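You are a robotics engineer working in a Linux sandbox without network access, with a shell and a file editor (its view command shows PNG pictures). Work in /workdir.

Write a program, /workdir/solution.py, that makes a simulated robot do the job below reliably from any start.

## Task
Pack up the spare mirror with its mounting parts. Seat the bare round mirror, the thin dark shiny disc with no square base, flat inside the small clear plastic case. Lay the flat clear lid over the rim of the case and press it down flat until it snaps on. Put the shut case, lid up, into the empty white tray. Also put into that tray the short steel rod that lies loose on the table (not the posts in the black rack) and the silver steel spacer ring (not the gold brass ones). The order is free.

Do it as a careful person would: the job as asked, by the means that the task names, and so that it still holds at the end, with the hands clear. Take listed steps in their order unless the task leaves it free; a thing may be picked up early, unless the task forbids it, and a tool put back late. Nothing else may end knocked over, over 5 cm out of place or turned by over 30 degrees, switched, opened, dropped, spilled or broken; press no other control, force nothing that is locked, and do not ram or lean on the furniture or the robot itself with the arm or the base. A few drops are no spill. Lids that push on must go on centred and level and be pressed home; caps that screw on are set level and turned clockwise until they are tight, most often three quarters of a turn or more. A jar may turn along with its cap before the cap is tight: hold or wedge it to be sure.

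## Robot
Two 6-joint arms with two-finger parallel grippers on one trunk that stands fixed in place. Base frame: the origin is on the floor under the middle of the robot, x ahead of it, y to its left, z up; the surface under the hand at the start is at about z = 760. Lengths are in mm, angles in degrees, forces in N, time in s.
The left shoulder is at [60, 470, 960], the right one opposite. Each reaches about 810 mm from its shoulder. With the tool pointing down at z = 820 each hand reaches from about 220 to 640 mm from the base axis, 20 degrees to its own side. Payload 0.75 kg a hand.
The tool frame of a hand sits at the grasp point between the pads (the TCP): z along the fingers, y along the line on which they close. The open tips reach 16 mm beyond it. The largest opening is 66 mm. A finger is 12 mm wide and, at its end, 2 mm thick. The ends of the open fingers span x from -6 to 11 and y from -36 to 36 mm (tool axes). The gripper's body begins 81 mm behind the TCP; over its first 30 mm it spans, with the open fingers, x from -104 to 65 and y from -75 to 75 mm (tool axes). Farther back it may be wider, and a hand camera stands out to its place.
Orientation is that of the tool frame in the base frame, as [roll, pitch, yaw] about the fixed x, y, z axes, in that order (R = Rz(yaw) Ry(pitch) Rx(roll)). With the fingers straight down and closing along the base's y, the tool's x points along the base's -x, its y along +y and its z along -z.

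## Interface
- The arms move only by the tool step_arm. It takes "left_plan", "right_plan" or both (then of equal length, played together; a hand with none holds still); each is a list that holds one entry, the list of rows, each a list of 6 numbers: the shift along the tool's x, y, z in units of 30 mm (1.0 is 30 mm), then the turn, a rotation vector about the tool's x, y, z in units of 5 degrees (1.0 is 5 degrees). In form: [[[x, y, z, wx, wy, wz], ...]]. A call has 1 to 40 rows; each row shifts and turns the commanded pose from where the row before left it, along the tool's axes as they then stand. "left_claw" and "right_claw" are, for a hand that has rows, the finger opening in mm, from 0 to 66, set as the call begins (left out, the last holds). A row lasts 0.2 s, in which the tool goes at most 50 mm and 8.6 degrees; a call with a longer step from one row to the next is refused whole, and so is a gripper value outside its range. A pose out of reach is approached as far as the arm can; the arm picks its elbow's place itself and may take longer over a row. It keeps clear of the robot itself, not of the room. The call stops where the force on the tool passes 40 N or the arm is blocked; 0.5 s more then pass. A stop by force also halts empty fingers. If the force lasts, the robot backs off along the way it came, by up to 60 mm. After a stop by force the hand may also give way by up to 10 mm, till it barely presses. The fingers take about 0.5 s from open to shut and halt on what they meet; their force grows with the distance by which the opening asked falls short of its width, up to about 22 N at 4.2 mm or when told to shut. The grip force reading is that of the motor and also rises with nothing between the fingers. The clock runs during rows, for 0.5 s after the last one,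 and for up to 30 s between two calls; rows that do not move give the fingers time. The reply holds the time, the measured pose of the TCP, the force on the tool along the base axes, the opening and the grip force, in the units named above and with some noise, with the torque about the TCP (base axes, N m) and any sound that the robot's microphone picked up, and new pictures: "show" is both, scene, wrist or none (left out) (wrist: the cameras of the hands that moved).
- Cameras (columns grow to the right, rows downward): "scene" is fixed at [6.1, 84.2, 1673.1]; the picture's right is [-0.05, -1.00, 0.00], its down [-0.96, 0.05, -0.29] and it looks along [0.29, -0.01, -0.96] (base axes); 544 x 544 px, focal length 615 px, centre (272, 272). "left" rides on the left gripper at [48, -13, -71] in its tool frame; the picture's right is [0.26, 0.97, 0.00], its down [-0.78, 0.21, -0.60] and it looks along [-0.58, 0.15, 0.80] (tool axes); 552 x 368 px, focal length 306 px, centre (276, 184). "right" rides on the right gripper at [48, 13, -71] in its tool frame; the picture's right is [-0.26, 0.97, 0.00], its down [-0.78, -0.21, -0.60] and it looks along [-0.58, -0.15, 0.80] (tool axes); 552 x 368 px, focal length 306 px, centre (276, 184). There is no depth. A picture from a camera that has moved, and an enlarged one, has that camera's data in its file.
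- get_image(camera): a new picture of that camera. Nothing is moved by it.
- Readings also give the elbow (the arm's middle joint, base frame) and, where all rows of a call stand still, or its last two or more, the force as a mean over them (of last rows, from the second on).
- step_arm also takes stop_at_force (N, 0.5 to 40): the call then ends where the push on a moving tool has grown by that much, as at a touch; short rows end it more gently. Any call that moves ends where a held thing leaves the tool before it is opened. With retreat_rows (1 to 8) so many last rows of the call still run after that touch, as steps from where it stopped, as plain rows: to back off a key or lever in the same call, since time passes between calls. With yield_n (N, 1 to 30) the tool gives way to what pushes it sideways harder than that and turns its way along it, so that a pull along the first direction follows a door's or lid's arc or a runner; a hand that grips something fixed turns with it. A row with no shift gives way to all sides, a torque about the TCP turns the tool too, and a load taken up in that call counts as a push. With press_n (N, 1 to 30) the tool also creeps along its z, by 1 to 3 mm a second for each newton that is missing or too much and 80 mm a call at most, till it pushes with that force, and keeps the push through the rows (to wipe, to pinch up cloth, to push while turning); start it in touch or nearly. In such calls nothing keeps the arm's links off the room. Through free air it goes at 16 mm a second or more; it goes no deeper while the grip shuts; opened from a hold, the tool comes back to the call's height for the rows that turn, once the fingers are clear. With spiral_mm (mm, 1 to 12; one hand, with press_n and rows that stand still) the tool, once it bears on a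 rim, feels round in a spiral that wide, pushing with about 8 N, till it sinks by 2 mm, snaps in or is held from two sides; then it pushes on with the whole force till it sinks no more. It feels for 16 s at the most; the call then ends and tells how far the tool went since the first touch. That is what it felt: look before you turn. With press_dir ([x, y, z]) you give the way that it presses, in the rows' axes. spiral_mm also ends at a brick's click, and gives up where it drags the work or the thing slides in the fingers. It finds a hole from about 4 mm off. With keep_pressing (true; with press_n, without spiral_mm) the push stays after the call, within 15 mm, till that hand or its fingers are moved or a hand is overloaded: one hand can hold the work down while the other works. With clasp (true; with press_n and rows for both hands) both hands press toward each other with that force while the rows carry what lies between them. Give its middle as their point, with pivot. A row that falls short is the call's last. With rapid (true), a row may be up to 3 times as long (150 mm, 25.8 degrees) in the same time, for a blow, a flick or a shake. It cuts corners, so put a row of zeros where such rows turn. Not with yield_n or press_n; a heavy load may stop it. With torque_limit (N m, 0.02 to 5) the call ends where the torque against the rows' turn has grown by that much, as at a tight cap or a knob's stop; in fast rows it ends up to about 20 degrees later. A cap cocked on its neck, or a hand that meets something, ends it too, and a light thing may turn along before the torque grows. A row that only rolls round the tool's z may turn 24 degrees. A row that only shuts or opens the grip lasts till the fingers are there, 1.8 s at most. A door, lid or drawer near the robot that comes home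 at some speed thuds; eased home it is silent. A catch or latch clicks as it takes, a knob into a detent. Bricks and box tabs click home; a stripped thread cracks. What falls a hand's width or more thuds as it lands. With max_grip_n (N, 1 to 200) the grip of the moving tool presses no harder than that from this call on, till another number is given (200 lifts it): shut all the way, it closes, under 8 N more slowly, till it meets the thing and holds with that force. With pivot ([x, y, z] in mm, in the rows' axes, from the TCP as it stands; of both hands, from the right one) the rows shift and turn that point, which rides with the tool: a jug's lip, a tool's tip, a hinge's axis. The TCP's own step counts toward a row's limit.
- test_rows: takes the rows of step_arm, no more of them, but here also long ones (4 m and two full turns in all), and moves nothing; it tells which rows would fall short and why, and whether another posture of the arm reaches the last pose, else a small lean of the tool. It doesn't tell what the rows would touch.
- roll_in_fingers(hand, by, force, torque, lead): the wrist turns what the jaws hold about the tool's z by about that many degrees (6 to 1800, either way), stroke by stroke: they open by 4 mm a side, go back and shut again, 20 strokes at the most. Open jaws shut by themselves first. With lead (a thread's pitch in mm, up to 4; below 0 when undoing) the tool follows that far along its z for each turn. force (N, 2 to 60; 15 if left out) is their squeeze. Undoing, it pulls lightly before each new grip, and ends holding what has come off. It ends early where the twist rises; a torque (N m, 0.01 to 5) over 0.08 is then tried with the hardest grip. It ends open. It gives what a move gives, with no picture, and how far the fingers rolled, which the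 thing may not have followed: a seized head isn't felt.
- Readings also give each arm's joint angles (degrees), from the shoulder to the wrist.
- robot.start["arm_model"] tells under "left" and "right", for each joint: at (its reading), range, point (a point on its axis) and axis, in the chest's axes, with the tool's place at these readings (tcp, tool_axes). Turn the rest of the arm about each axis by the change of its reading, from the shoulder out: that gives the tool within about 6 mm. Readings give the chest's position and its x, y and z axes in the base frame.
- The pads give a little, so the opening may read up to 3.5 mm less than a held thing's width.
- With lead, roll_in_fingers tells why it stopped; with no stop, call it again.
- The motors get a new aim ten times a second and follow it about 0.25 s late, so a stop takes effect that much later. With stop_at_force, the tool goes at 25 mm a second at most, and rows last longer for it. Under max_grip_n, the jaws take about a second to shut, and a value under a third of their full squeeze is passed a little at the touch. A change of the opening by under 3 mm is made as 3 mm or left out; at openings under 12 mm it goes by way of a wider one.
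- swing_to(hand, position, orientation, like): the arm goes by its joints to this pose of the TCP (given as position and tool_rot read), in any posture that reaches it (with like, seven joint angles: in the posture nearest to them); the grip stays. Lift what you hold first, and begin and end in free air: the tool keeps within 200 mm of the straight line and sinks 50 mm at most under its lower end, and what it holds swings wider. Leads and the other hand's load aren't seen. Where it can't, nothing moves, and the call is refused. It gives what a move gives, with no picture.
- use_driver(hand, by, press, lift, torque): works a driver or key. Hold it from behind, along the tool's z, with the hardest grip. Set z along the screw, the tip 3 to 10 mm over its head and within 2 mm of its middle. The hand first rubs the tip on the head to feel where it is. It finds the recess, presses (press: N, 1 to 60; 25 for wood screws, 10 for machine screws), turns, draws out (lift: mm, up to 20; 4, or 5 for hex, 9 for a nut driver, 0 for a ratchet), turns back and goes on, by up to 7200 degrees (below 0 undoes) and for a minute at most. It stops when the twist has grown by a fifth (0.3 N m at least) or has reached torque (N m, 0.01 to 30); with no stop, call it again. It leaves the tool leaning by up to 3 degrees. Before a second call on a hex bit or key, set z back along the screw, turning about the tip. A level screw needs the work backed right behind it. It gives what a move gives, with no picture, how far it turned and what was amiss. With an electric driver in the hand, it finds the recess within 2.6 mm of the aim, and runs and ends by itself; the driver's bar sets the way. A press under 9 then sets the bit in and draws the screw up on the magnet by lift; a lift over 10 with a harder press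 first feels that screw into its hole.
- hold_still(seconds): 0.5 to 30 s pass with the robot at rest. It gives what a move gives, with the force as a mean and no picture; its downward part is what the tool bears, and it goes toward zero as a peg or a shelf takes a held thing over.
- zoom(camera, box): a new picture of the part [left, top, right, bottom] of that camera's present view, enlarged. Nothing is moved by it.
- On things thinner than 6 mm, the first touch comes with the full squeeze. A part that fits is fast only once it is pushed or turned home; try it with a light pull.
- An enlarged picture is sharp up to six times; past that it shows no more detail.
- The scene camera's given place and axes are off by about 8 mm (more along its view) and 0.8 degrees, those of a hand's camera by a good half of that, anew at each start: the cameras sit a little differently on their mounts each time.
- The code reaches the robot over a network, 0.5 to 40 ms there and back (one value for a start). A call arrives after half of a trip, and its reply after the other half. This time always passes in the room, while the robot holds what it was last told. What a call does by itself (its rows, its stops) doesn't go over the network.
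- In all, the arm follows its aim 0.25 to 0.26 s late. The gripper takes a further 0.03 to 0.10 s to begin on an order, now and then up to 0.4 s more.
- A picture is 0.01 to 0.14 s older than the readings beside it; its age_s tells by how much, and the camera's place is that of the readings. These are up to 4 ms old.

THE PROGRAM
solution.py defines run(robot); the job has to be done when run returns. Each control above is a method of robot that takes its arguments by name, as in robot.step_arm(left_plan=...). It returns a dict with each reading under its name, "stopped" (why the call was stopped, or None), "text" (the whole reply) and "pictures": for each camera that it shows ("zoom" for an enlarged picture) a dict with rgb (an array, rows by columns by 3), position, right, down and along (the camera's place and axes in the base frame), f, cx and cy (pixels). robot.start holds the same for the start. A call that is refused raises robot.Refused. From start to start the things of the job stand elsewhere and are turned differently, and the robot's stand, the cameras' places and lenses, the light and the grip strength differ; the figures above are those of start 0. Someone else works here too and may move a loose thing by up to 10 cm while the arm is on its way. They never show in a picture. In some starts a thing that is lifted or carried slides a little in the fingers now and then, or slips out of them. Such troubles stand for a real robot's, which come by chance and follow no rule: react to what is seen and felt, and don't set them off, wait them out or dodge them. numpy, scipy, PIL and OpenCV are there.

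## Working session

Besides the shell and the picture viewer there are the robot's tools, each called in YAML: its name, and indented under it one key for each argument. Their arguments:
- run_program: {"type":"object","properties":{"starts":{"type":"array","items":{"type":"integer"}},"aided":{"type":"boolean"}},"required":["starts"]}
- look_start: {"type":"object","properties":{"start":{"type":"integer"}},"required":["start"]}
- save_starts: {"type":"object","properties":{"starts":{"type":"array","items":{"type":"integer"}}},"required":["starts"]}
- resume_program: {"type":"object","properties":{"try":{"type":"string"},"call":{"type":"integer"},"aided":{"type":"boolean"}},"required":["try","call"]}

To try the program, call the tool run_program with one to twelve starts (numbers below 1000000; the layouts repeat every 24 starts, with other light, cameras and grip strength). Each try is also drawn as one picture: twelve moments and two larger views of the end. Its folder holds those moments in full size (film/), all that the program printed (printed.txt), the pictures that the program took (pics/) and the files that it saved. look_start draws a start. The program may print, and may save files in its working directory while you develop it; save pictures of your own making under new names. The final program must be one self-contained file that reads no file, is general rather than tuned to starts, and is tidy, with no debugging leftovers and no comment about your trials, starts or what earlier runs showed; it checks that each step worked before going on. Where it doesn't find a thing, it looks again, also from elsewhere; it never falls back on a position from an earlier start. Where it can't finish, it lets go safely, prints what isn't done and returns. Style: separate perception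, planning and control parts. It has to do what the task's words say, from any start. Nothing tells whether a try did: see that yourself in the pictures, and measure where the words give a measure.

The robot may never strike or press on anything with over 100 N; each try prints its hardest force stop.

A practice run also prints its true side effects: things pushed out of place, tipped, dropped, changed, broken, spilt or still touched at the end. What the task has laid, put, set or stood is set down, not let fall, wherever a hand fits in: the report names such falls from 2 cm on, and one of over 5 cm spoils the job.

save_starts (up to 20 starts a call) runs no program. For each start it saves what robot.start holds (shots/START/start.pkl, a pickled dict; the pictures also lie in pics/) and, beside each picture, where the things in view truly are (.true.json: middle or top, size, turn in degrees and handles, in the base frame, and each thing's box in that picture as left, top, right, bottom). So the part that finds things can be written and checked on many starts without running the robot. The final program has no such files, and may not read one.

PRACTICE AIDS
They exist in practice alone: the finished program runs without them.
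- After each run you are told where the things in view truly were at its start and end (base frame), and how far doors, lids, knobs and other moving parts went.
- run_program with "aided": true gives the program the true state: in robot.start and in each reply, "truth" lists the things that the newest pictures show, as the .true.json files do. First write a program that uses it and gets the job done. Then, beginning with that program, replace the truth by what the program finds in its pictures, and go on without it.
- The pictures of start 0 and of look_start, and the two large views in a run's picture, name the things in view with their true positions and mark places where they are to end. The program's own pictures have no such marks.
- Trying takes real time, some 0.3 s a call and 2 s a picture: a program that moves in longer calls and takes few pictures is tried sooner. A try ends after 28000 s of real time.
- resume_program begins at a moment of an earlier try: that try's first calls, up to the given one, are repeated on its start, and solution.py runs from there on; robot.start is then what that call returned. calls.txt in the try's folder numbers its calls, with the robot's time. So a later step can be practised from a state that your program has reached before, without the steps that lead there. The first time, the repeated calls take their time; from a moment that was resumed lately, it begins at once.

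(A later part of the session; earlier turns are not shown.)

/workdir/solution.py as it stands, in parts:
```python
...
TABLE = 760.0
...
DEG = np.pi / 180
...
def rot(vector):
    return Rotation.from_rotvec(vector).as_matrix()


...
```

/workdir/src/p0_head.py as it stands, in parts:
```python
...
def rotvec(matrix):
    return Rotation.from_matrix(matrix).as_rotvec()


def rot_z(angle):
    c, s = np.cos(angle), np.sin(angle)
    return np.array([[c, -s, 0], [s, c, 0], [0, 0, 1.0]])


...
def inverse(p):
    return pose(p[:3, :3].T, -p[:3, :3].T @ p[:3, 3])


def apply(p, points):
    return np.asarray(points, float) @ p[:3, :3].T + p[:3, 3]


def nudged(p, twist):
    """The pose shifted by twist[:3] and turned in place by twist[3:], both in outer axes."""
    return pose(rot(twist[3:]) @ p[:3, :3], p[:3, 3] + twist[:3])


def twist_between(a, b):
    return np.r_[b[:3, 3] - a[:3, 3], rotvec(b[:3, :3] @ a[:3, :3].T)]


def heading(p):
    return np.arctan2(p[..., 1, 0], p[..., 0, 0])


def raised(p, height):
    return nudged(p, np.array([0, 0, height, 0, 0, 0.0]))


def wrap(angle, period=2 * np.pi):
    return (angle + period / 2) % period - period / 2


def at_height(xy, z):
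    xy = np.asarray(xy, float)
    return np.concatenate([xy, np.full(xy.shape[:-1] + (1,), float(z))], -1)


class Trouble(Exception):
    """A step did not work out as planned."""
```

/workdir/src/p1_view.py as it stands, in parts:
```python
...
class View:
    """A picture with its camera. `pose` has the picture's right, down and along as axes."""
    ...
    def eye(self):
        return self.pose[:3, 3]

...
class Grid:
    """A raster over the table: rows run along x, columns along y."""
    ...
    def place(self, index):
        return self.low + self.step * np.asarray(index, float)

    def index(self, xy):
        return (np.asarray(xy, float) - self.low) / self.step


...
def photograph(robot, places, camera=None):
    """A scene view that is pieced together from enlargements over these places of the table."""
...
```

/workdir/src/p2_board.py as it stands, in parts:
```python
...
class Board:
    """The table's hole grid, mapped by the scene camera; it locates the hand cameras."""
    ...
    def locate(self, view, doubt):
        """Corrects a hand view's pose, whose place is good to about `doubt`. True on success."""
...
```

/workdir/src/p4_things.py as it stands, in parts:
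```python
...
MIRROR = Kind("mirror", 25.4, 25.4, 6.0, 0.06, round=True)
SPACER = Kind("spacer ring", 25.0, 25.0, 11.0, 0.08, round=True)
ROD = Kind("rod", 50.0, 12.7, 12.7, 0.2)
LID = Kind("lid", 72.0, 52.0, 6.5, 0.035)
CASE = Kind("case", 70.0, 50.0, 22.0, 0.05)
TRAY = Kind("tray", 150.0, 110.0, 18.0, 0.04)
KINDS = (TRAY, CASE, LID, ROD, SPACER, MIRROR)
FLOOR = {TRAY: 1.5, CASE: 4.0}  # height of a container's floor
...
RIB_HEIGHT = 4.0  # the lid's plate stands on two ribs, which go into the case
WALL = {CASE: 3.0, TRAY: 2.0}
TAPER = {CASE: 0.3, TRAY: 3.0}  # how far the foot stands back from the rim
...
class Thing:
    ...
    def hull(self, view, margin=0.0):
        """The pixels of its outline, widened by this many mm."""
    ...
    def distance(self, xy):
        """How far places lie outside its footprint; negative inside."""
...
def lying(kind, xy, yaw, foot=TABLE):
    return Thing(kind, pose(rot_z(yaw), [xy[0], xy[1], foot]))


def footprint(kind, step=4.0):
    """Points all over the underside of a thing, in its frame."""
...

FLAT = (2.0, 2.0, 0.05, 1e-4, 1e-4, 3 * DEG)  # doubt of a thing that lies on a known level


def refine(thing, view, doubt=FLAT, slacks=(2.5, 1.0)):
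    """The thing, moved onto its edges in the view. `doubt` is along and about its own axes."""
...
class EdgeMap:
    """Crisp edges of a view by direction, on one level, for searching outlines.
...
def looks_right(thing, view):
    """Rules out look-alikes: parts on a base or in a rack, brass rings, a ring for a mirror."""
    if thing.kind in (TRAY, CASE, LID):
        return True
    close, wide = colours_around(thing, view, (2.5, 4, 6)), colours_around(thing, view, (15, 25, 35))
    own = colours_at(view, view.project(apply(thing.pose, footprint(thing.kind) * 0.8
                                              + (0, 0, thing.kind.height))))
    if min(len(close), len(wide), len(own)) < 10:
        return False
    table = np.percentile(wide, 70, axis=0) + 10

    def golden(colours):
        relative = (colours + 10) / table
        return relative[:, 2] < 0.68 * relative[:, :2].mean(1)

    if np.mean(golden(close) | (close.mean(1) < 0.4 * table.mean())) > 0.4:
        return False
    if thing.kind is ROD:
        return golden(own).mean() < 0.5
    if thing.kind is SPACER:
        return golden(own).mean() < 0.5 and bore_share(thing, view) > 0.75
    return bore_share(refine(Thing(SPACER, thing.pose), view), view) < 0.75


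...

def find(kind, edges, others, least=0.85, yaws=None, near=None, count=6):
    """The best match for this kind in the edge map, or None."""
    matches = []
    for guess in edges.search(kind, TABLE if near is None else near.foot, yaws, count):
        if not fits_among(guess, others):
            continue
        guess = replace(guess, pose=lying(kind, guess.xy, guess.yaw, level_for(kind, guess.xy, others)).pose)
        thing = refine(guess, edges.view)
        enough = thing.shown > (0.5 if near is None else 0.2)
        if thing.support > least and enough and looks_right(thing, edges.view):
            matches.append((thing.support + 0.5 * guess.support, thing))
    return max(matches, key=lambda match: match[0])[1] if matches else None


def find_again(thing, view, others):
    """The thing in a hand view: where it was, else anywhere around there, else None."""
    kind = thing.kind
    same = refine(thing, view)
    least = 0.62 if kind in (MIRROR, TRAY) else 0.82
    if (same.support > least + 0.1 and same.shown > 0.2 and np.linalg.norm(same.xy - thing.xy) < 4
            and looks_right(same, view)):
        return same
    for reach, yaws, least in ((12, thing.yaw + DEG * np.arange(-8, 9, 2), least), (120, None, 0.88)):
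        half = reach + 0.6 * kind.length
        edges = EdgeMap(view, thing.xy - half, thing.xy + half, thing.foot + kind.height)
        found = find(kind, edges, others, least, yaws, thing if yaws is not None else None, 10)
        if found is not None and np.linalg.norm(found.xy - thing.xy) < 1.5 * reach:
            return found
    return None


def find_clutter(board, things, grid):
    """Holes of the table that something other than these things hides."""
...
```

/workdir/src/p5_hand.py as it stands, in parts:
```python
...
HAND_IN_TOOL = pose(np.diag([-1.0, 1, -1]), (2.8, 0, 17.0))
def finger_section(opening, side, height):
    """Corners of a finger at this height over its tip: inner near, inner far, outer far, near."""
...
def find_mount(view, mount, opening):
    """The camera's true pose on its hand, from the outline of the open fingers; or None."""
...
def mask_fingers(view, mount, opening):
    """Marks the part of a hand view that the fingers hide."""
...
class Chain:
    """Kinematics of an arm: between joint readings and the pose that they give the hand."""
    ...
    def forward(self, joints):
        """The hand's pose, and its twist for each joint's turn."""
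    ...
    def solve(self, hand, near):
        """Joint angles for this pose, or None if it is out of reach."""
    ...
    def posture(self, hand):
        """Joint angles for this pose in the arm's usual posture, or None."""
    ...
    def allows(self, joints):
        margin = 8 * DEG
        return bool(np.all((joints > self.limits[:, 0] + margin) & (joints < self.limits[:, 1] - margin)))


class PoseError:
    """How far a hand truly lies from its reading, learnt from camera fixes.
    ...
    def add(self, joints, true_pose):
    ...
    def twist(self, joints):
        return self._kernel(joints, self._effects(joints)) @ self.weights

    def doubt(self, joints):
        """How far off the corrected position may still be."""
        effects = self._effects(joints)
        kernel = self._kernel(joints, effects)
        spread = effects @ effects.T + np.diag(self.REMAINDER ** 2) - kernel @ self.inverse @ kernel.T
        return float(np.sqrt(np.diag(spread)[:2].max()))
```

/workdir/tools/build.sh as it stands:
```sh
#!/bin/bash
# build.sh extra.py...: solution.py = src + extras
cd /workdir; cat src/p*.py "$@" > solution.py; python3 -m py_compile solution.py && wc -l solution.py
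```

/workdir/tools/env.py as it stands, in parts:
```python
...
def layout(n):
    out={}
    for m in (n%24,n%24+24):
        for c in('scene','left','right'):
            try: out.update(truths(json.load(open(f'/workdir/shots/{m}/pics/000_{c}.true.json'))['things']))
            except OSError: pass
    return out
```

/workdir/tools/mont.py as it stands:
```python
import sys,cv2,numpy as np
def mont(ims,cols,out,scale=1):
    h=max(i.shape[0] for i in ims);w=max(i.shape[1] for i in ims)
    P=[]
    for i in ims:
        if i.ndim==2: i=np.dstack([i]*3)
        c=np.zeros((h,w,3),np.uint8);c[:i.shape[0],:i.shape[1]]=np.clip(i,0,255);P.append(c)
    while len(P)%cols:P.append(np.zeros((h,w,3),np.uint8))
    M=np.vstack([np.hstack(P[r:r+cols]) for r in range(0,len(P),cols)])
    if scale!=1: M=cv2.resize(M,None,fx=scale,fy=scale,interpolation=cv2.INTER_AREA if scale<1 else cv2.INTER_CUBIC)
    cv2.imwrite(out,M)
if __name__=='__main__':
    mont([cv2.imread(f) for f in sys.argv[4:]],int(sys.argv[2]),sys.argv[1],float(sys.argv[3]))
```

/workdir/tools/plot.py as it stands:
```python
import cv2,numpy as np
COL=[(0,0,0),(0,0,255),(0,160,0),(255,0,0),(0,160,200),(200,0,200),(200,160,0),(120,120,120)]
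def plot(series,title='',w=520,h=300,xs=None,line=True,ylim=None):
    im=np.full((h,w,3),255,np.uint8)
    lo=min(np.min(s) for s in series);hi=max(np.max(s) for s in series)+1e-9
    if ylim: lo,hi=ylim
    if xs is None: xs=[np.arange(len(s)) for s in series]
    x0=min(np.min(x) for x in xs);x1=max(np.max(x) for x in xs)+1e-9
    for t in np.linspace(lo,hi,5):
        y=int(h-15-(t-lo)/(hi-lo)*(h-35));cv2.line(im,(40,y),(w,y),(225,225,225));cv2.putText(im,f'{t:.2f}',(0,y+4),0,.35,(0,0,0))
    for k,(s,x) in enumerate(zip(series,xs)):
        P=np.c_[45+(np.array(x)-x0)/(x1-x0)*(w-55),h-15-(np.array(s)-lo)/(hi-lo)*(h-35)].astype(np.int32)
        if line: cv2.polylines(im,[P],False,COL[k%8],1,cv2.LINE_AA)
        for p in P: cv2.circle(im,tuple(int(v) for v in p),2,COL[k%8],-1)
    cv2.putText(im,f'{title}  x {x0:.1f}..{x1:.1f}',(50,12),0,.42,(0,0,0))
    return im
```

```bash
cd /workdir; sed -i 's/bore_share(thing, view) > 0.75/bore_share(thing, view) > 0.62/; s/view), view) < 0.75/view), view) < 0.62/' src/p4_things.py
cat > src/p6_plan.py <<'E'


# --------------------------------------------------------------------------------------
# Planning: which arm takes a thing, how, and where exactly it goes
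# --------------------------------------------------------------------------------------

@dataclass(frozen=True)
class Grip:
    """How a kind of thing is held; always across its width."""
    tip: float  # height of the fingertips over its foot
    opening: float  # on the way down to it
    release: float  # on letting go
    force: float
    back: float = 0.0  # the hand stands back from the middle, so its camera sees both ends


GRIPS = {MIRROR: Grip(1.2, 42, 33, 15), SPACER: Grip(3.0, 42, 34, 15), ROD: Grip(1.8, 30, 22, 18),
         LID: Grip(1.2, 66, 64, 12, back=7), CASE: Grip(7.0, 66, 60, 14)}
LID_SEAT = CASE.height - RIB_HEIGHT  # the foot of a shut lid, over that of the case
EASY = 12.0  # a plan that costs more is worth a detour by way of the shared zone


@dataclass(frozen=True, eq=False)
class Plan:
    side: str
    grasp: np.ndarray  # the hand's pose in the thing's frame
    cost: float


def penalty(value, soft, hard, weight):
    """Nothing up to `soft`, rising to `weight` at `hard`, and infinite beyond."""
    share = np.maximum((value - soft) / (hard - soft), 0)
    return np.where(share > 1, np.inf, weight * share ** 2)


def spread(poses, points):
    return np.einsum("nij,pj->npi", poses[:, :3, :3], points) + poses[:, None, :3, 3]


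def finger_points(opening):
    sections = np.array([finger_section(opening, side, height)
                         for side in (-1, 1) for height in range(0, 29, 4)])
    return np.concatenate([sections, (sections + np.roll(sections, 1, 1)) / 2]).reshape(-1, 3)


def clearance(points, obstacles):
    """How near each set of points comes to the things, or their walls, that reach up to it."""
    least = np.full(len(points), 50.0)
    for other in obstacles:
        gap, share = other.distance(points[..., :2]), (points[..., 2] - other.foot) / other.kind.height
        if other.kind in WALL:
            gap = np.maximum(gap, -gap - WALL[other.kind] - TAPER[other.kind] * (1 - share))
        least = np.minimum(least, np.where(share < 1.1, gap, 50).min(1))
    return least


def is_in(thing, container):
    """True if a thing's whole footprint lies within the container."""
    return bool(container.distance(apply(thing.pose, footprint(thing.kind))[:, :2]).max() < 0)


def grasps(kind):
    """The ways to hold a thing: turned about the vertical, and leaning to gain reach."""
    grip = GRIPS[kind]
    turns = np.arange(0, 360, 15 if kind.round else 180) * DEG
    leans = np.array([0, -8, 8]) * DEG
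    return np.array([pose(rot_z(turn), (0, 0, grip.tip + 4 * abs(lean)))
                     @ pose(rot([0, lean, 0]), (-grip.back, 0, 0))
                     for turn in turns for lean in leans])


class Planner:
    """Weighs hand poses and resting places by reach, view and room."""
    BODY = at_height(Grid((-62, -75), (108, 76), 24).points().reshape(-1, 2), 98)

    def __init__(self, chains, clutter, front):
        self.chains, self.front = chains, front
        self.clutter = cKDTree(np.vstack([clutter, [(1e4, 0)]]))

    def _crowding(self, points, reach):
        """The share of each set of points that is near things which are not of the job."""
        return np.mean(self.clutter.query(points[..., :2], distance_upper_bound=reach)[0] < reach, 1)

    def hand_cost(self, side, hands, opening, obstacles):
        chain = self.chains[side]
        wrist = spread(hands, chain.wrist[None])[:, 0] - chain.shoulder
        reach = np.linalg.norm(wrist, axis=1)
        roll = wrap(heading(hands) - np.arctan2(wrist[:, 1], wrist[:, 0]))
        cost = (penalty(reach, 530, 592, 12) + penalty(-reach, -260, -170, 8)
                + penalty(np.abs(roll), 120 * DEG, 158 * DEG, 4)
                + penalty(np.abs(heading(hands)), 45 * DEG, 181 * DEG, 8)
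                + 300 * (1 - hands[:, 2, 2]))
        usable = np.isfinite(cost)
        fingers = spread(hands[usable], finger_points(opening))
        cost[usable] += (penalty(-clearance(fingers, obstacles), -12, -0.5, 8)
                         + 4 * self._crowding(fingers[:, ::9], 18)
                         + 10 * self._crowding(spread(hands[usable], self.BODY), 25))
        return cost

    def goals(self, kind, base, things):
        """Poses at which a thing could be set down on this base, and their costs.

        With no base, they lie on the table where both arms reach.
        """
        turns = np.arange(0, 360, 15 if kind.round else 30 if base is None else 90) * DEG
        obstacles = [other for other in things.values() if other.kind not in riders(kind, things)]
        if base is None:
            frame, places = np.eye(4), at_height(Grid((230, -90), (400, 91), 15).points(), TABLE)
        elif kind is LID:
            return things[CASE].pose @ [pose(rot_z(turn), (0, 0, LID_SEAT)) for turn in (0, np.pi)], np.zeros(2)
        elif base is CASE:
            frame, places = things[CASE].pose, at_height([(0, 0)], FLOOR[CASE])
        else:
            along, across = ((28, 33), (0, 4)) if kind is CASE else ((24, 32, 40), (17, 23, 29))
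            places = [(a * x, b * y) for x in along for y in across for a in (-1, 1) for b in (-1, 1)]
            frame, places = things[TRAY].pose, at_height(np.unique(places, axis=0), FLOOR[TRAY])
        poses = frame @ [pose(rot_z(turn), place) for place in places.reshape(-1, 3) for turn in turns]
        points = spread(poses, footprint(kind))
        cost = penalty(-clearance(points, obstacles), -25 if base is None else -12, -3, 6)
        if base is None:
            cost += 30 * self._crowding(points[:, ::5], 22)
            cost += penalty(self.front - points[..., 0].min(1), -40, -12, 4)
            for chain in self.chains.values():
                cost += penalty(np.linalg.norm(poses[:, :2, 3] - chain.shoulder[:2], axis=1), 510, 578, 6)
            for other in obstacles:
                cost[other.distance(poses[:, :2, 3]) < 0] = np.inf
        elif base is TRAY:
            ends = (poses[:, :3, 3] - frame[:3, 3]) @ frame[:3, 0]
            for other in obstacles:
                if other.kind in (ROD, SPACER) and kind is not CASE and is_in(other, things[TRAY]):
                    cost += 4 * (ends * apply(inverse(frame), other.pose[:3, 3])[0] < 0)
        best = np.argsort(cost, kind="stable")[:500]
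        best = best[np.isfinite(cost[best])]
        return poses[best], cost[best]

    def _place_costs(self, side, kind, grasp, poses, things):
        ignored = riders(kind, things) + [CASE] * (kind is LID)
        obstacles = [other for other in things.values() if other.kind not in ignored]
        return self.hand_cost(side, poses @ grasp, GRIPS[kind].release, obstacles)

    def best_goal(self, side, kind, grasp, base, things, near=None):
        """Where to set down a thing that is held like this; it rather keeps to the pose `near`."""
        poses, cost = self.goals(kind, base, things)
        if len(poses):
            cost = cost + self._place_costs(side, kind, grasp, poses, things)
            if near is not None:
                cost += np.minimum(np.linalg.norm(poses[:, :2, 3] - near[:2, 3], axis=1) / 4
                                   + np.abs(wrap(heading(poses) - heading(near))) / (8 * DEG), 2)
        if not np.isfinite(cost).any():
            raise Trouble(f"the {side} arm has no place to put the {kind.name}")
        return poses[cost.argmin()]

    def transfer(self, kind, base, things, avoid=()):
        """The cheapest way to take a thing to this base; its cost is infinite if there is none.

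        `avoid` lists hand poses that have been tried in vain.
        """
        thing, options = things[kind], grasps(kind)
        poses, goal_cost = self.goals(kind, base, things)
        obstacles = [other for other in things.values() if other.kind not in riders(kind, things)
                     and not (other.kind is CASE and kind is LID and thing.foot > TABLE + 10)]
        hands, best = thing.pose @ options, Plan("", np.eye(4), np.inf)
        for side in self.chains if len(poses) else ():
            costs = self.hand_cost(side, hands, GRIPS[kind].opening, obstacles)
            for hand in avoid:
                costs += 2.5 * ((np.linalg.norm(hands[:, :2, 3] - hand[:2, 3], axis=1) < 25)
                                & (np.abs(wrap(heading(hands) - heading(hand))) < 40 * DEG))
            for lean in range(3):
                order = lean + 3 * np.argsort(costs[lean::3])[:1 if kind.round else 2]
                for k in order[costs[order] < best.cost]:
                    cost = costs[k] + np.min(goal_cost + self._place_costs(side, kind, options[k], poses, things))
                    if cost < best.cost:
                        best = Plan(side, options[k], float(cost))
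        return best

    def is_shared(self, thing):
        """True if both arms work on this thing with ease."""
        return all(np.linalg.norm(thing.xy - chain.shoulder[:2]) < 562 for chain in self.chains.values())


def riders(kind, things):
    """The kinds of the things that move along with this one, itself included."""
    if kind not in FLOOR or kind not in things:
        return [kind]
    base = things[kind]
    return [other.kind for other in things.values()
            if other is base or (other.foot > base.foot + 1 and base.distance(other.xy) < 0)]
E
cat > src/p7_arm.py <<'E'


# --------------------------------------------------------------------------------------
# Control: one arm
# --------------------------------------------------------------------------------------

STILL = [0.0] * 6


class Arm:
    """Moves a hand to true poses, against the joints' friction and the readings' errors."""
    FRICTION = DEG * np.array([0.13, 1.2, 0.38, 0.13, 0.22, 0.24])  # a joint trails its aim by this

    def __init__(self, robot, side):
        self.robot, self.side = robot, side
        self.chain = Chain(robot.start, side)
        self.error = PoseError(self.chain)
        self.mount = None  # the camera's pose in the hand's frame
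        self.held = None  # what the fingers hold, in the hand's frame
        self.slack = np.zeros(6)  # how far each joint's aim leads it now
        self._read(robot.start)

    def _read(self, reply):
        side = self.side
        turn = Rotation.from_euler("xyz", reply[f"{side}_tool_rot"], degrees=True).as_matrix()
        self.reading = pose(turn, reply[f"{side}_position"]) @ HAND_IN_TOOL
        rough = DEG * np.array(reply[f"{side}_joint angles"])[self.chain.used]
        fine = self.chain.solve(self.reading, rough)
        self.joints = rough if fine is None else fine
        self.opening, self.force = reply[f"{side}_width"], np.array(reply[f"{side}_force"])

    def _step(self, rows, opening=None, **options):
        if opening is not None:
            options[f"{self.side}_claw"] = float(np.clip(opening, 0, 66))
        try:
            reply = self.robot.step_arm(**{f"{self.side}_plan": [rows]}, **options)
        except self.robot.Refused as refusal:
            raise Trouble(f"the {self.side} arm refused a move: {refusal}") from refusal
        self._read(reply)
        return reply

    @property
    def pose(self):
        """Where the hand truly is, as far as is known."""
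        return nudged(self.reading, self.error.twist(self.joints))

    @property
    def load(self):
        """The held thing, in the base frame."""
        return Thing(self.held.kind, self.pose @ self.held.pose)

    def joints_for(self, target):
        """Joint readings at which the hand truly has this pose; None if it is out of reach."""
        joints = self.chain.posture(target)
        for _ in range(3):
            if joints is not None:
                joints = self.chain.solve(nudged(target, -self.error.twist(joints)), joints)
        return joints if joints is not None and self.chain.allows(joints) else None

    def _line(self, start, end, speed):
        """Joint angles along a straight line of the hand, eased at both ends."""
        a, b = self.chain.forward(start)[0], self.chain.forward(end)[0]
        shift = b[:3, 3] - a[:3, 3]
        bow = np.zeros(3)
        size = max(np.linalg.norm(shift) / speed, np.abs(end - start).max() / (7 * DEG))
        errors = self.error.twist(start)[:3], self.error.twist(end)[:3]
        path = []
        for share in (1 - np.cos(np.linspace(0, np.pi, int(1.6 * size) + 3)[1:])) / 2:
            rough = start + share * (end - start)
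            bow = (1 - share) * errors[0] + share * errors[1] - self.error.twist(rough)[:3]
            turn = self.chain.forward(rough)[0][:3, :3]
            fine = self.chain.solve(pose(turn, a[:3, 3] + share * shift + bow), rough)
            path.append(fine if fine is not None and self.chain.allows(fine) else rough)
        return path

    def _led(self, path):
        """Aims that lead each joint along the path by its friction, and the last directions."""
        lead, turned, anchor = self.slack, np.zeros(6), path[0]
        aims = [path[0] + lead]
        for before, after in zip(path, path[1:]):
            moving = np.abs(after - anchor) > 0.03 * DEG
            turned = np.where(moving, np.sign(after - anchor), turned)
            anchor = np.where(moving, after, anchor)
            lead = np.where(moving, turned * self.FRICTION, lead)
            if np.abs(before + lead - aims[-1]).max() > 0.5 * DEG:
                aims.append(before + lead)
            aims.append(after + lead)
        return aims, turned

    def _rows(self, aims):
        """Rows that take the commanded pose through these aims."""
        tools = [self.chain.forward(aim)[0] @ inverse(HAND_IN_TOOL) for aim in aims]
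        rows = []
        for start, end in zip(tools, tools[1:]):
            whole = twist_between(start, end)
            count = 1 + int(max(np.linalg.norm(whole[:3]) / 46, np.linalg.norm(whole[3:]) / (8.2 * DEG)))
            for k in range(count):
                step = inverse(nudged(start, whole * k / count)) @ nudged(start, whole * (k + 1) / count)
                rows.append(np.r_[step[:3, 3] / 30, rotvec(step[:3, :3]) / (5 * DEG)].tolist())
        return rows

    def move(self, *targets, speed=35.0, opening=None):
        """Goes in straight lines through these poses, at up to `speed` mm a row."""
        path = [self.joints]
        for target in targets:
            joints = self.joints_for(target)
            if joints is None:
                raise Trouble(f"the {self.side} arm cannot reach {target[:3, 3].round()}")
            path += self._line(path[-1], joints, speed)
        aims, turned = self._led(path)
        rows = self._rows(aims)
        for first in range(0, len(rows), 40):
            stopped = self._step(rows[first:first + 40], opening)["stopped"]
            if stopped:
                self.slack = np.zeros(6)
                raise Trouble(f"the {self.side} arm was stopped: {stopped}")
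        slack = np.clip(aims[-1] - self.joints, -self.FRICTION, self.FRICTION)
        went = (turned != 0) & (np.abs(self.joints - path[0]) > 0.03 * DEG)
        self.slack = slack + 0.7 * went * (turned * self.FRICTION - slack)

    def lower(self, target, within=0.6):
        """Goes gently down to a pose, until it is there or rests on something."""
        for _ in range(4):
            before = self.pose[2, 3]
            self.move(target, speed=5)
            if self.pose[2, 3] < target[2, 3] + within or self.pose[2, 3] > before - 0.15:
                break

    def rise(self, height, speed=15):
        """Goes straight up until the fingertips are about this high."""
        for _ in range(3):
            if self.pose[2, 3] < height - 5:
                self.move(raised(self.pose, height - self.pose[2, 3]), speed=speed)

    def open(self, opening):
        self._step([STILL] * 3, opening)
        self.held = None

    def grip(self, force):
        self._step([STILL] * 6, 0, max_grip_n=force)

    def look(self, board):
        """A picture of the hand camera, which also tells where the hand truly is.

        Returns None until the camera has seen its own fingers and the table's holes.
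        """
        view = View(self._step([STILL], show="wrist")["pictures"][self.side])
        if self.mount is None:
            self.mount = find_mount(view, inverse(self.reading) @ view.pose, self.opening)
        if self.mount is None:
            return None
        view.pose = self.pose @ self.mount
        mask_fingers(view, self.mount, self.opening)
        if board.locate(view, min(14, 2 + self.error.doubt(self.joints))):
            self.error.add(self.joints, view.pose @ inverse(self.mount))
            view.pose = self.pose @ self.mount
        return view if self.error.fixes else None
E
cat > /tmp/p1.py <<'E'
exec(open('tools/env.py').read())
st=pickle.load(open('shots/0/start.pkl','rb'))
ch={s:Chain(st,s) for s in('left','right')}
print({s:(c.shoulder,c.wrist) for s,c in ch.items()})
cl=Grid((490,-300),(600,450),25).points().reshape(-1,2)
P=Planner(ch,cl,200)
for n in range(24):
    T=layout(n);s=f'{n:2d}';t0=time.time()
    if len(T)<6: print(n,'missing',[k.name for k in KINDS if k not in T]);continue
    def do(k,b):
        global s
        p=P.transfer(k,b,T)
        if p.cost>EASY and b is not None and not P.is_shared(T[k]):
            s+=f' (direct {p.cost:.0f})';do(k,None);p=P.transfer(k,b,T)
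        if not np.isfinite(p.cost): s+=f' | {k.name[:3]} BLOCKED';return
        g=P.best_goal(p.side,k,p.grasp,b,T);h=T[k].pose@p.grasp
        s+=f' | {k.name[:3]} {p.side[0]} {p.cost:.1f} h{heading(h)/DEG:.0f}>{heading(g@p.grasp)/DEG:.0f}'+(' L' if h[2,2]<0.999 else '')+(f' @{g[0,3]:.0f},{g[1,3]:.0f}' if b is None else '')
        D=g@inverse(T[k].pose)
        for r in riders(k,T): T[r]=Thing(r,D@T[r].pose)
    if not P.is_shared(T[CASE]): do(CASE,None)
    for k,b in((MIRROR,CASE),(LID,CASE),(CASE,TRAY),(SPACER,TRAY),(ROD,TRAY)): do(k,b)
    print(s,f'{time.time()-t0:.1f}s')
E
python3 /tmp/p1.py
```

```text
{'left': (array([ 60.09, 469.89, 960.  ]), array([  2.86,   0.02, 216.81])), 'right': (array([  59.91, -470.11,  960.  ]), array([  2.88,   0.04, 216.82]))}
 0 | mir r 6.1 h14>85 | lid r 3.4 h90>-5 | cas l 1.3 h-5>-88 | spa l 0.0 h-21>2 | rod l 0.8 h1>2 0.2s
 1 | mir r 2.5 h43>65 | lid r 0.9 h90>-25 | cas l 2.9 h-25>-31 | spa l 0.0 h-13>29 | rod l 10.8 h20>59 0.2s
 2 | cas l 4.4 h54>-60 @335,15 | mir r 5.2 h-36>30 | lid r 4.0 h90>-60 | cas l 2.9 h-60>-4 | spa l 0.6 h42>-64 (direct inf) | rod r 11.3 h30>60 L @260,0 | rod l 3.7 h60>-94 1.3s
 3 | cas r 3.9 h78>-30 @290,15 | mir r 2.7 h43>60 | lid r 1.1 h90>-30 | cas l 0.4 h-30>-26 | spa l 0.0 h-8>34 | rod l 7.5 h84>64 0.8s
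 4 | cas r 2.7 h17>-0 @275,0 | mir r 3.2 h30>90 | lid r 0.9 h90>-0 | cas l 0.9 h-0>-78 | spa l 4.2 h-84>42 | rod l 5.8 h-84>12 0.8s
 5 | cas r 3.1 h67>0 @275,0 | mir r 3.2 h-34>90 | lid r 0.9 h90>-0 | cas l 0.7 h0>68 | spa l 1.1 h27>-37 | rod l 3.5 h-10>-22 0.6s
 6 | cas r 6.9 h87>-0 @275,-30 | mir r 3.2 h-3>90 | lid r 0.9 h90>-0 | cas l 3.5 h-0>78 | spa l 2.3 h-21>-42 | rod l 4.7 h14>-12 0.6s
 7 | cas r 4.1 h-67>-60 @335,0 | mir r 3.3 h15>30 | lid r 2.0 h90>-60 | cas l 1.9 h-60>21 | spa l 0.3 h45>-69 (direct inf) | rod r 4.9 h-27>60 @260,0 | rod l 2.5 h60>-69 0.8s
 8 | cas l 0.5 h-61>30 @275,0 | mir r 2.5 h-15>-60 | lid r 0.9 h90>30 | cas l 1.3 h30>-90 | spa l 0.0 h0>0 | rod l 9.1 h28>0 0.6s
 9 | cas l 3.3 h70>0 @305,0 | mir r 3.2 h14>90 | lid r 0.9 h90>-0 | cas l 0.5 h-0>51 | spa l 0.0 h-31>-39 (direct inf) | rod r 8.3 h48>60 @260,0 | rod l 1.0 h60>-39 1.2s
10 | cas l 1.1 h-91>0 @275,0 | mir r 3.2 h-44>90 | lid r 0.9 h90>-0 | cas l 2.9 h0>-4 | spa l 1.0 h-22>-94 | rod l 9.8 h-34>86 1.1s
11 | cas r 9.3 h-49>0 @290,0 | mir r 3.2 h4>90 | lid r 0.9 h90>-0 | cas l 1.0 h0>82 | spa l 0.0 h-28>-8 | rod l 3.5 h48>-8 1.1s
12 | mir l 2.9 h-2>-82 | lid r 1.1 h90>8 | cas l 1.1 h8>-85 | spa l 0.6 h1>5 | rod l 6.5 h-97>5 0.2s
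13 | cas l 3.9 h-74>-0 @275,0 | mir l 3.2 h17>-90 | lid r 0.9 h90>-0 | cas l 0.4 h-0>-20 | spa l 0.0 h-7>40 | rod l 1.8 h83>70 1.1s
14 | cas r 1.0 h89>0 @275,0 | mir r 3.2 h-32>90 | lid r 0.9 h90>-0 | cas l 0.5 h0>-58 | spa l 0.0 h-22>32 (direct 19) | rod r 2.2 h48>60 @260,0 | rod l 1.0 h60>32 1.5s
15 | cas r 1.2 h-58>90 @260,0 | mir r 2.3 h45>-0 | lid r 1.8 h90>90 | cas l 1.5 h-90>-30 | spa l 0.0 h-35>30 (direct 14) | rod l 13.0 h-42>-60 L @260,0 | rod l 1.2 h-60>60 1.3s
16 | cas l 8.6 h-28>-30 @275,-15 | mir r 2.4 h-45>60 | lid r 0.9 h90>-30 | cas l 3.0 h-30>83 | spa l 0.0 h40>-7 | rod l 2.0 h77>-7 1.1s
17 | cas l 4.9 h-6>0 @275,-30 | mir r 4.5 h80>90 | lid r 0.9 h90>-0 | cas l 1.6 h-0>76 | spa l 0.0 h13>-14 | rod l 6.0 h29>-14 1.0s
18 | mir l 5.4 h-14>71 | lid r 4.0 h90>-19 | cas l 4.7 h-19>8 | spa l 0.8 h-80>-52 | rod l 7.1 h-62>-82 0.2s
19 | cas r 20.3 h-2>30 L @275,-45 | mir r 2.6 h-56>-60 | lid r 0.9 h90>30 | cas l 3.7 h30>85 | spa l 2.0 h-14>-35 | rod l 7.1 h18>-5 1.1s
20 | cas r 6.1 h-18>60 @335,-30 | mir r 2.3 h-39>-30 | lid r 1.0 h90>60 | cas l 6.0 h60>-35 | spa l 1.3 h-7>55 | rod l 3.9 h-32>55 1.0s
21 | cas r 1.3 h79>60 @290,0 | mir l 2.3 h-39>-30 | lid r 1.0 h90>60 | cas l 1.6 h60>-94 (direct 15) | spa r 0.0 h14>-45 @260,0 | spa l 0.0 h-0>-4 (direct inf) | rod r 11.1 h13>60 @260,0 | rod l 1.0 h60>-4 2.1s
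22 | cas l 14.2 h50>-60 @290,0 | mir r 2.3 h27>30 | lid r 1.0 h90>-60 | cas l 1.3 h-60>-88 | spa l 3.0 h8>32 | rod l 4.6 h-49>2 1.0s
23 | cas r 1.6 h90>-0 @275,0 | mir r 3.5 h-66>90 | lid r 0.9 h90>-0 | cas l 1.1 h-0>-62 | spa l 0.0 h1>28 | rod l 11.3 h-67>28 L 1.0s
```

```bash
cd /workdir; cat > src/p8_job.py <<'E'


# --------------------------------------------------------------------------------------
# The job
# --------------------------------------------------------------------------------------

BOARD = Grid((150, -400), (600, 560), 0.75)
WORK_LOW, WORK_HIGH = (170, -330), (570, 500)
PARKING = {"left": (300, 500, 1000), "right": (300, -460, 1000)}
OUTWARD = {"left": 1, "right": -1}
HOVER = TABLE + 46  # fingertips of an empty hand that looks at its work
CARRY = TABLE + 38  # underside of a carried thing: over all else, yet low in case it slips
HIGH = TABLE + 140  # fingertips clear of the room


def at_level(p, z):
    return raised(p, z - p[2, 3])


def stepped_back(hand, distance):
    return nudged(hand, np.r_[-distance * rot_z(heading(hand))[:, 0], 0, 0, 0])


def is_near(a, b, distance):
    """True if two poses differ by less than this many mm, and degrees of heading."""
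    return (np.linalg.norm(a[:2, 3] - b[:2, 3]) < distance
            and abs(wrap(heading(a) - heading(b))) < distance * DEG)


class Job:
    """Keeps track of the things, and works until all of them are where they belong."""

    def __init__(self, robot):
        self.robot = robot
        self.arms = {side: Arm(robot, side) for side in PARKING}
        self.board = self.planner = None
        self.things = {}
        self.shut = False
        self.tried = []  # hand poses from which a thing could not be seen or taken

    # ---- What is where ----

    def note(self, thing):
        """Records a thing's place; what rides on it moves along."""
        kind, old = thing.kind, self.things.get(thing.kind)
        if old is not None:
            turn = wrap(old.yaw - thing.yaw)
            turn = turn if kind.round else np.pi * round(turn / np.pi)
            thing = replace(thing, pose=thing.pose @ pose(rot_z(turn), (0, 0, 0)))
            self.shift(kind, thing.pose)
        self.things[kind] = thing

    def shift(self, kind, new_pose):
        change = new_pose @ inverse(self.things[kind].pose)
        for rider in riders(kind, self.things):
            self.things[rider] = Thing(rider, change @ self.things[rider].pose)

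    def others(self, kind):
        return [thing for thing in self.things.values() if thing.kind not in riders(kind, self.things)]

    def is_inside(self, kind, container):
        return (kind in self.things and container in self.things
                and is_in(self.things[kind], self.things[container]))

    def undone(self):
        """The parts of the job that are still to do, in the order in which to try them."""
        parts = [("the mirror is not in the case", MIRROR, CASE, self.shut or self.is_inside(MIRROR, CASE)),
                 ("the lid is not snapped on", LID, CASE, self.shut),
                 ("the case is not in the tray", CASE, TRAY, self.is_inside(CASE, TRAY)),
                 ("the spacer ring is not in the tray", SPACER, TRAY, self.is_inside(SPACER, TRAY)),
                 ("the rod is not in the tray", ROD, TRAY, self.is_inside(ROD, TRAY))]
        return [part[:3] for part in parts if not part[3]]

    # ---- Looking ----

    def survey(self):
        """Finds all things with the scene camera, and what that misses with the hand cameras."""
        for arm in self.arms.values():
            self.park(arm)
        places = Grid((200, -260), (541, 441), 20).points().reshape(-1, 2)
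        view = photograph(self.robot, places, self.board and self.board.scene_pose)
        self.board = self.board or Board([view], BOARD)
        edges, missing = EdgeMap(view, WORK_LOW, WORK_HIGH, TABLE + 10), []
        for kind in KINDS:
            if not (self.shut and kind in (LID, MIRROR)) and not self.spot(kind, edges, missing):
                missing.append(kind)
        if self.planner is None:
            self.planner = Planner({side: arm.chain for side, arm in self.arms.items()},
                                   *find_clutter(self.board, self.things.values(), BOARD))
        self.search(missing)

    def spot(self, kind, edges, missing):
        """Looks for a thing all over a view, first where it was. True if it is found."""
        others = [thing for thing in self.others(kind) if thing.kind not in missing
                  and KINDS.index(thing.kind) < KINDS.index(kind)]
        thing = confirm(self.things[kind], edges.view) if kind in self.things else None
        thing = thing or find(kind, edges, others, count=12)
        if thing is not None:
            self.note(thing)
        return thing is not None

    def search(self, missing):
        """Looks over the table with the hand cameras until these kinds are found."""
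        last_seen = [self.things[kind].xy - (40, 0) for kind in missing if kind in self.things]
        rows = [(x, y) for x, ys in ((200, (-30, -190, 130, 310)), (320, (270, 90, -90, -230))) for y in ys]
        for xy in last_seen + rows:
            if not missing:
                return
            lookout = self.planner.lookout(at_height(xy, HIGH - 30))
            if lookout is None:
                continue
            arm = self.arms[lookout[0]]
            self.bring(arm, lookout[1], 66)
            edges = EdgeMap(arm.look(self.board), np.maximum(np.subtract(xy, (150, 230)), WORK_LOW),
                            np.minimum(np.add(xy, (270, 230)), WORK_HIGH), TABLE + 10)
            for kind in list(missing):
                if self.spot(kind, edges, missing):
                    missing.remove(kind)
        for kind in missing:
            print(f"the {kind.name} is nowhere to be seen")
            self.things.pop(kind, None)

    def glance(self, arm, kind):
        """Looks at a thing from where the hand is. True if it is seen."""
        view = arm.look(self.board)
        if arm.held is not None:
            self.check_hold(arm)
            if arm.held.kind is LID:
                arm.held = Thing(LID, inverse(arm.pose) @ refine(arm.load, view, HELD).pose)
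            hide(view, arm.load)
        thing = find_again(self.things[kind], view, self.others(kind))
        if thing is not None:
            self.note(thing)
        return thing is not None

    def sight(self, arm, kind):
        """Looks at a thing from where the hand is, and if need be from a little elsewhere."""
        start = arm.pose
        if self.glance(arm, kind):
            return
        for back, turn in ((35, 0), (15, 25), (15, -25), (-15, 0)):
            aside = nudged(stepped_back(start, back), np.array([0, 0, 0, 0, 0, turn * DEG]))
            aside = raised(aside, 20 * (arm.held is None))
            if arm.joints_for(aside) is not None:
                arm.move(aside)
                if self.glance(arm, kind):
                    return
                if turn:
                    break
        self.tried.append(start)
        raise Trouble(f"the {kind.name} is not where it was")

    # ---- Getting about ----

    def park(self, arm):
        parking = pose(np.eye(3), PARKING[arm.side])
        if np.linalg.norm(arm.pose[:3, 3] - parking[:3, 3]) > 60:
            arm.rise(HIGH, speed=30)
            arm.move(parking, opening=66)

    def bring(self, arm, target, opening):
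        """Takes an empty hand to a pose over the table, once the other one is out of the way."""
        for other in self.arms.values():
            if other is not arm:
                self.park(other)
        for x, y, turn in ((320, 100, 0), (290, 180, 0), (300, 30, -30), (260, 260, -60)):
            if not arm.error.fixes:
                outward = OUTWARD[arm.side]
                arm.move(pose(rot_z(outward * turn * DEG), (x, outward * y, HIGH + 25)), opening=66)
                arm.look(self.board)
        if not arm.error.fixes:
            raise Trouble(f"the {arm.side} hand's camera cannot make out the table")
        arm.rise(HOVER)
        over = [at_level(target, HIGH - 30)] if arm.pose[2, 3] > HIGH and target[2, 3] < HIGH - 40 else []
        arm.move(*over, target, opening=opening)

    # ---- Handling ----

    def check_hold(self, arm):
        width = arm.held.kind.width
        if not width - 4.5 < arm.opening < width + 2.5:
            raise Trouble(f"the {arm.side} hand does not hold the {arm.held.kind.name}")

    def take(self, kind, base):
        """Picks a thing up in a way that suits its next place. Returns the arm that holds it."""
        grip = GRIPS[kind]
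        for _ in range(4):
            plan, expected = self.plan(kind, base), self.things[kind].pose
            arm = self.arms[plan.side]
            hover = at_level(expected @ plan.grasp, max(HOVER, expected[2, 3] + kind.height + 18))
            self.bring(arm, stepped_back(hover, 0.18 * kind.length * (kind is not ROD)), grip.opening)
            self.sight(arm, kind)
            if not is_near(self.things[kind].pose, expected, 10):
                continue
            expected = self.things[kind].pose
            arm.move(raised(expected @ plan.grasp, kind.height - grip.tip + 4), speed=15)
            self.glance(arm, kind)
            if is_near(self.things[kind].pose, expected, 4):
                break
        else:
            raise Trouble(f"the {kind.name} does not stay where it is seen")
        thing = self.things[kind]
        arm.lower(thing.pose @ plan.grasp)
        arm.grip(grip.force)
        arm.held = centred(thing, arm.pose)
        self.tried.append(arm.pose)
        self.check_hold(arm)
        arm.move(raised(arm.pose, CARRY - thing.foot), speed=12)
        self.check_hold(arm)
        self.tried.pop()
        return arm

    def put(self, arm, base):
        """Carries the held thing over its base and sets it down there."""
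        kind, goal = arm.held.kind, None
        for _ in range(4):
            expected, grasp = goal, inverse(arm.held.pose)
            goal = self.planner.best_goal(arm.side, kind, grasp, base, self.things, goal)
            if expected is not None and is_near(goal, expected, 10):
                break
            arm.rise(arm.pose[2, 3] + CARRY - arm.load.foot)
            arm.move(at_level(goal, CARRY) @ grasp, speed=25)
            if base is None:
                arm.look(self.board)
            else:
                self.sight(arm, base)
        else:
            raise Trouble(f"the {base.name} does not stay where it is seen")
        if kind is LID:
            goal = self.align_lid(arm, goal)
        else:
            rim = self.things[base].foot + base.height if base else TABLE + 18
            arm.move(at_level(goal, rim + 6) @ grasp, raised(goal, 7) @ grasp, speed=12)
        self.set_down(arm, goal)
        self.sight(arm, kind)

    def align_lid(self, arm, goal):
        """Brings the held lid to just over the rim, centred and level. Returns its seat."""
        for _ in range(5):
            arm.move(raised(goal, RIB_HEIGHT + 3) @ inverse(arm.held.pose), speed=8)
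            if not self.glance(arm, CASE):
                raise Trouble("the case is not to be seen under the lid")
            goal = self.planner.best_goal(arm.side, LID, inverse(arm.held.pose), CASE, self.things, goal)
            if is_near(arm.load.pose, goal, 1.2):
                break
        return goal

    def set_down(self, arm, goal):
        kind = arm.held.kind
        self.check_hold(arm)
        arm.lower(goal @ inverse(arm.held.pose))
        placed = arm.load
        self.shift(kind, lying(kind, placed.xy, placed.yaw, goal[2, 3]).pose)
        arm.open(GRIPS[kind].release)
        top = at_level(arm.pose, max(HOVER, goal[2, 3] + kind.height + 18))
        arm.move(raised(top, -12), stepped_back(top, 0.18 * kind.length * (kind is not ROD)), speed=12)

    def press_lid(self, arm):
        """Presses the lid, which lies on the case, home."""
        lid = self.things[LID]
        top = pose(rot_z(heading(arm.pose)), (*lid.xy, lid.foot + LID.height))
        arm.move(raised(top, 8), speed=10, opening=16)
        arm.lower(top)
        clicked = arm.press()
        arm.rise(HOVER + 10)
        arm.move(stepped_back(at_level(top, HOVER), 13), opening=66)
        self.sight(arm, LID)
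        if not clicked:
            raise Trouble("the lid did not snap on")
        self.shut = True

    def let_go(self):
        """Puts back what a hand holds, and takes the hands clear."""
        for arm in self.arms.values():
            try:
                if arm.held is not None:
                    self.check_hold(arm)
                    origin = self.things[arm.held.kind].pose
                    arm.rise(arm.pose[2, 3] + CARRY - arm.load.foot)
                    arm.move(at_level(origin, CARRY) @ inverse(arm.held.pose), speed=25)
                    arm.look(self.board)
                    arm.move(raised(origin, 7) @ inverse(arm.held.pose), speed=12)
                    self.set_down(arm, origin)
            except Trouble as trouble:
                print(trouble)
            if arm.held is not None:
                arm.open(GRIPS[arm.held.kind].release)

    # ---- The order of work ----

    def plan(self, kind, base):
        plan = self.planner.transfer(kind, base, self.things, self.tried)
        if not np.isfinite(plan.cost):
            raise Trouble(f"no arm can move the {kind.name}")
        return plan

    def next_move(self):
        """The thing to move next and its base, which is None for the shared zone; or None."""
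        undone = [part[1:] for part in self.undone()]
        packing = [part for part in undone if CASE in part]
        moves = []
        for kind, base in packing[:1] + [part for part in undone if CASE not in part]:
            if kind not in self.things or base not in self.things:
                continue
            if base is CASE and not self.planner.is_shared(self.things[CASE]):
                moves.append((self.planner.transfer(CASE, None, self.things).cost, CASE, None))
            cost = self.planner.transfer(kind, base, self.things).cost
            if cost > EASY and not self.planner.is_shared(self.things[kind]):
                moves.append((self.planner.transfer(kind, None, self.things).cost + 4, kind, None))
            moves.append((cost, kind, base))
        moves = [move for move in moves if np.isfinite(move[0])]
        return min(moves, key=lambda move: max(move[0], EASY + 4))[1:] if moves else None

    def work(self):
        """Moves things until nothing is left that can be done."""
        for _ in range(14):
            move = self.next_move()
            if move is None:
                return
            kind, base = move
            arm = self.take(kind, base)
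            self.put(arm, base)
            if move == (LID, CASE):
                self.press_lid(arm)

    def run(self):
        for _ in range(10):
            try:
                self.survey()
                if self.next_move() is None:
                    break
                self.work()
            except Trouble as trouble:
                print(trouble)
                self.let_go()
        for arm in self.arms.values():
            self.park(arm)
        print("; ".join(part[0] for part in self.undone()) or "the job is done")


def run(robot):
    Job(robot).run()
E
python3 - <<'E'
s=open('src/p4_things.py').read()
s=s.replace('''def find_again(thing, view, others):
    """The thing in a hand view: where it was, else anywhere around there, else None."""
    kind = thing.kind
    same = refine(thing, view)
    least = 0.62 if kind in (MIRROR, TRAY) else 0.82
    if (same.support > least + 0.1 and same.shown > 0.2 and np.linalg.norm(same.xy - thing.xy) < 4
            and looks_right(same, view)):
        return same
    for reach, yaws, least in ((12, thing.yaw + DEG * np.arange(-8, 9, 2), least), (120, None, 0.88)):
''','''def least_support(kind):
    """How much of a thing's edges must show where it is expected; glare eats those of some."""
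    return 0.62 if kind in (MIRROR, TRAY) else 0.82


def confirm(thing, view):
    """The thing as the view shows it, if it is still about where it was; else None."""
    same = refine(thing, view)
    stayed = (same.support > least_support(thing.kind) + 0.1 and same.shown > 0.2
              and np.linalg.norm(same.xy - thing.xy) < 4 and looks_right(same, view))
    return same if stayed else None


def find_again(thing, view, others):
    """The thing in a hand view: where it was, else anywhere around there, else None."""
    kind, same = thing.kind, confirm(thing, view)
    if same is not None:
        return same
    nearby = (12, thing.yaw + DEG * np.arange(-8, 9, 2), least_support(kind))
    for reach, yaws, least in (nearby, (120, None, 0.88)):
''')
s=s.replace('''FLAT = (2.0, 2.0, 0.05, 1e-4, 1e-4, 3 * DEG)  # doubt of a thing that lies on a known level
''','''FLAT = (2.0, 2.0, 0.05, 1e-4, 1e-4, 3 * DEG)  # doubt of a thing that lies on a known level
HELD = (2.0, 0.3, 1.0, 0.3 * DEG, 3 * DEG, 0.5 * DEG)  # and of one between the fingers
''')
s=s.replace('''def least_support(kind)''','''def hide(view, thing):
    """Marks the part of a view that a thing takes up; the lid is clear but for its edges."""
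    hidden, outline = np.zeros_like(view.valid), np.rint(thing.hull(view, 1.0)).astype(np.int32)
    if thing.kind is LID:
        cv2.polylines(hidden, [outline], True, 1, 9)
    else:
        cv2.fillConvexPoly(hidden, outline, 1)
    view.valid = view.valid * (1 - hidden)


def centred(thing, hand):
    """A thing in the frame of the hand that has shut on it, and so centred and squared it."""
    local = inverse(hand) @ thing.pose
    turn = 0 if thing.kind.round else -wrap(heading(local), np.pi)
    return Thing(thing.kind, nudged(local, np.array([0, -local[1, 3], 0, 0, 0, turn])))


def least_support(kind)''')
s=s.replace("def find(kind, edges, others, least=0.85,","def find(kind, edges, others, least=0.82,")
open('src/p4_things.py','w').write(s)
s=open('src/p6_plan.py').read()
s=s.replace('''    def is_shared(self, thing):''','''    def lookout(self, place):
        """The side and the pose of a hand that looks over the table from this place, or None."""
        hands = np.array([pose(rot_z(turn), place) for turn in np.arange(-40, 41, 20) * DEG])
        costs = {side: self.hand_cost(side, hands, 66, []) + np.abs(heading(hands)) for side in self.chains}
        side = min(costs, key=lambda side: costs[side].min())
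        return (side, hands[costs[side].argmin()]) if np.isfinite(costs[side]).any() else None

    def is_shared(self, thing):''')
open('src/p6_plan.py','w').write(s)
s=open('src/p7_arm.py').read()
s=s.replace('''        bow = np.zeros(3)
''','')
s=s.replace('''    def look(self, board):''','''    def press(self):
        """Presses along the fingers, harder and harder, until something clicks. True if it did."""
        for force in (6, 12, 18, 24, 30):
            reply = self._step([STILL] * 8, press_n=force)
            if "click" in reply["text"]:
                return True
        return False

    def look(self, board):''')
open('src/p7_arm.py','w').write(s)
E
cat > exp/dev.py <<'E'


# ---- DEV recorder ----
import pickle, time, traceback
_LOG, _VIEWS = [], []
_run = run
np.set_printoptions(precision=1, suppress=True, linewidth=200)
def _say(*a): print('   ', *a)
def _ps(p): return f'({p[0,3]:.1f},{p[1,3]:.1f},{p[2,3]:.1f} y{heading(p)/DEG:.1f} t{np.arccos(min(1,p[2,2]))/DEG:.1f})'
class _Rec:
    def __init__(s, r): s._r = r; s.start = r.start; s.Refused = r.Refused
    def __getattr__(s, n):
        def f(**k):
            r = getattr(s._r, n)(**k)
            d = {a: b for a, b in r.items() if a != 'pictures'}
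            d['pictures'] = {c: {a: b for a, b in p.items() if a != 'rgb'} for c, p in r.get('pictures', {}).items()}
            _LOG.append((n, k, d))
            if n == 'step_arm':
                h = 'left' if 'left_plan' in k else 'right'
                extra = {a: b for a, b in r.items() if a not in ('t', 'text', 'pictures', 'truth') and not a.startswith(('left', 'right', 'chest')) and b}
                if extra or 'press_n' in k: _say(f'#{len(_LOG)}', extra, k.get('press_n', ''), 'F', r[h + '_force'], 'p', r[h + '_position'])
            return r
        return f
def _wrap(cls, name, after):
    old = getattr(cls, name)
    def new(self, *a, **k):
        before = dict(getattr(self, 'things', {}))
        out = old(self, *a, **k); after(self, out, before, *a); return out
    setattr(cls, name, new)
def _after_glance(j, ok, before, arm, kind):
    t, o = j.things[kind], before[kind]
    _say(f'#{len(_LOG)} {arm.side[0]} sees {kind.name}:', f'{_ps(t.pose)} moved {np.linalg.norm(t.xy-o.xy):.1f} s{t.support:.2f} v{t.shown:.2f}' if ok else 'NO', 'hand', _ps(arm.pose), f'w{arm.opening:.1f}', ('held ' + _ps(arm.held.pose)) if arm.held else '', '' if arm.located else 'UNLOCATED')
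    _VIEWS[-1].update(kind=kind.name, ok=ok, thing=t.pose, before=o.pose, load=arm.held and (arm.held.kind.name, arm.load.pose))
def _after_look(arm, v, before, board):
    arm.located = bool(arm.error.fixes) and arm.error.fixes[-1][0] is arm.joints
    if v is None: _say('look failed', arm.mount is None)
    _VIEWS.append(dict(call=len(_LOG), side=arm.side, pose=v and v.pose, mount=arm.mount, opening=arm.opening, located=arm.located))
_wrap(Job, 'glance', _after_glance)
_wrap(Arm, 'look', _after_look)
_wrap(Job, 'spot', lambda j, ok, b, kind, *a: _say(f'#{len(_LOG)} spot {kind.name}:', f'{_ps(j.things[kind].pose)} s{j.things[kind].support:.2f}' if ok else 'NO'))
_wrap(Job, 'plan', lambda j, p, b, kind, base: print(f'#{len(_LOG)} PLAN {kind.name} -> {base and base.name} {p.side} cost {p.cost:.1f}'))
_wrap(Arm, 'lower', lambda a, o, b, T, *r: _say(f'#{len(_LOG)} lowered, off', twist_between(T, a.pose) / np.r_[1, 1, 1, DEG, DEG, DEG], 'F', a.force))
_wrap(Arm, 'grip', lambda a, o, b, f: _say(f'#{len(_LOG)} grip w{a.opening:.1f}'))
def run(robot):
    try: _run(_Rec(robot))
    except Exception: traceback.print_exc(file=__import__('sys').stdout)
    print('calls', len(_LOG), 'pics', sum(len(l[2]['pictures']) for l in _LOG), 'cpu', round(time.process_time()))
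    st = {a: b for a, b in robot.start.items() if a != 'pictures'}
    pickle.dump(dict(start=st, log=_LOG, views=_VIEWS), open('log.pkl', 'wb'))
E
tools/build.sh exp/dev.py
```

```text
1707 solution.py
```

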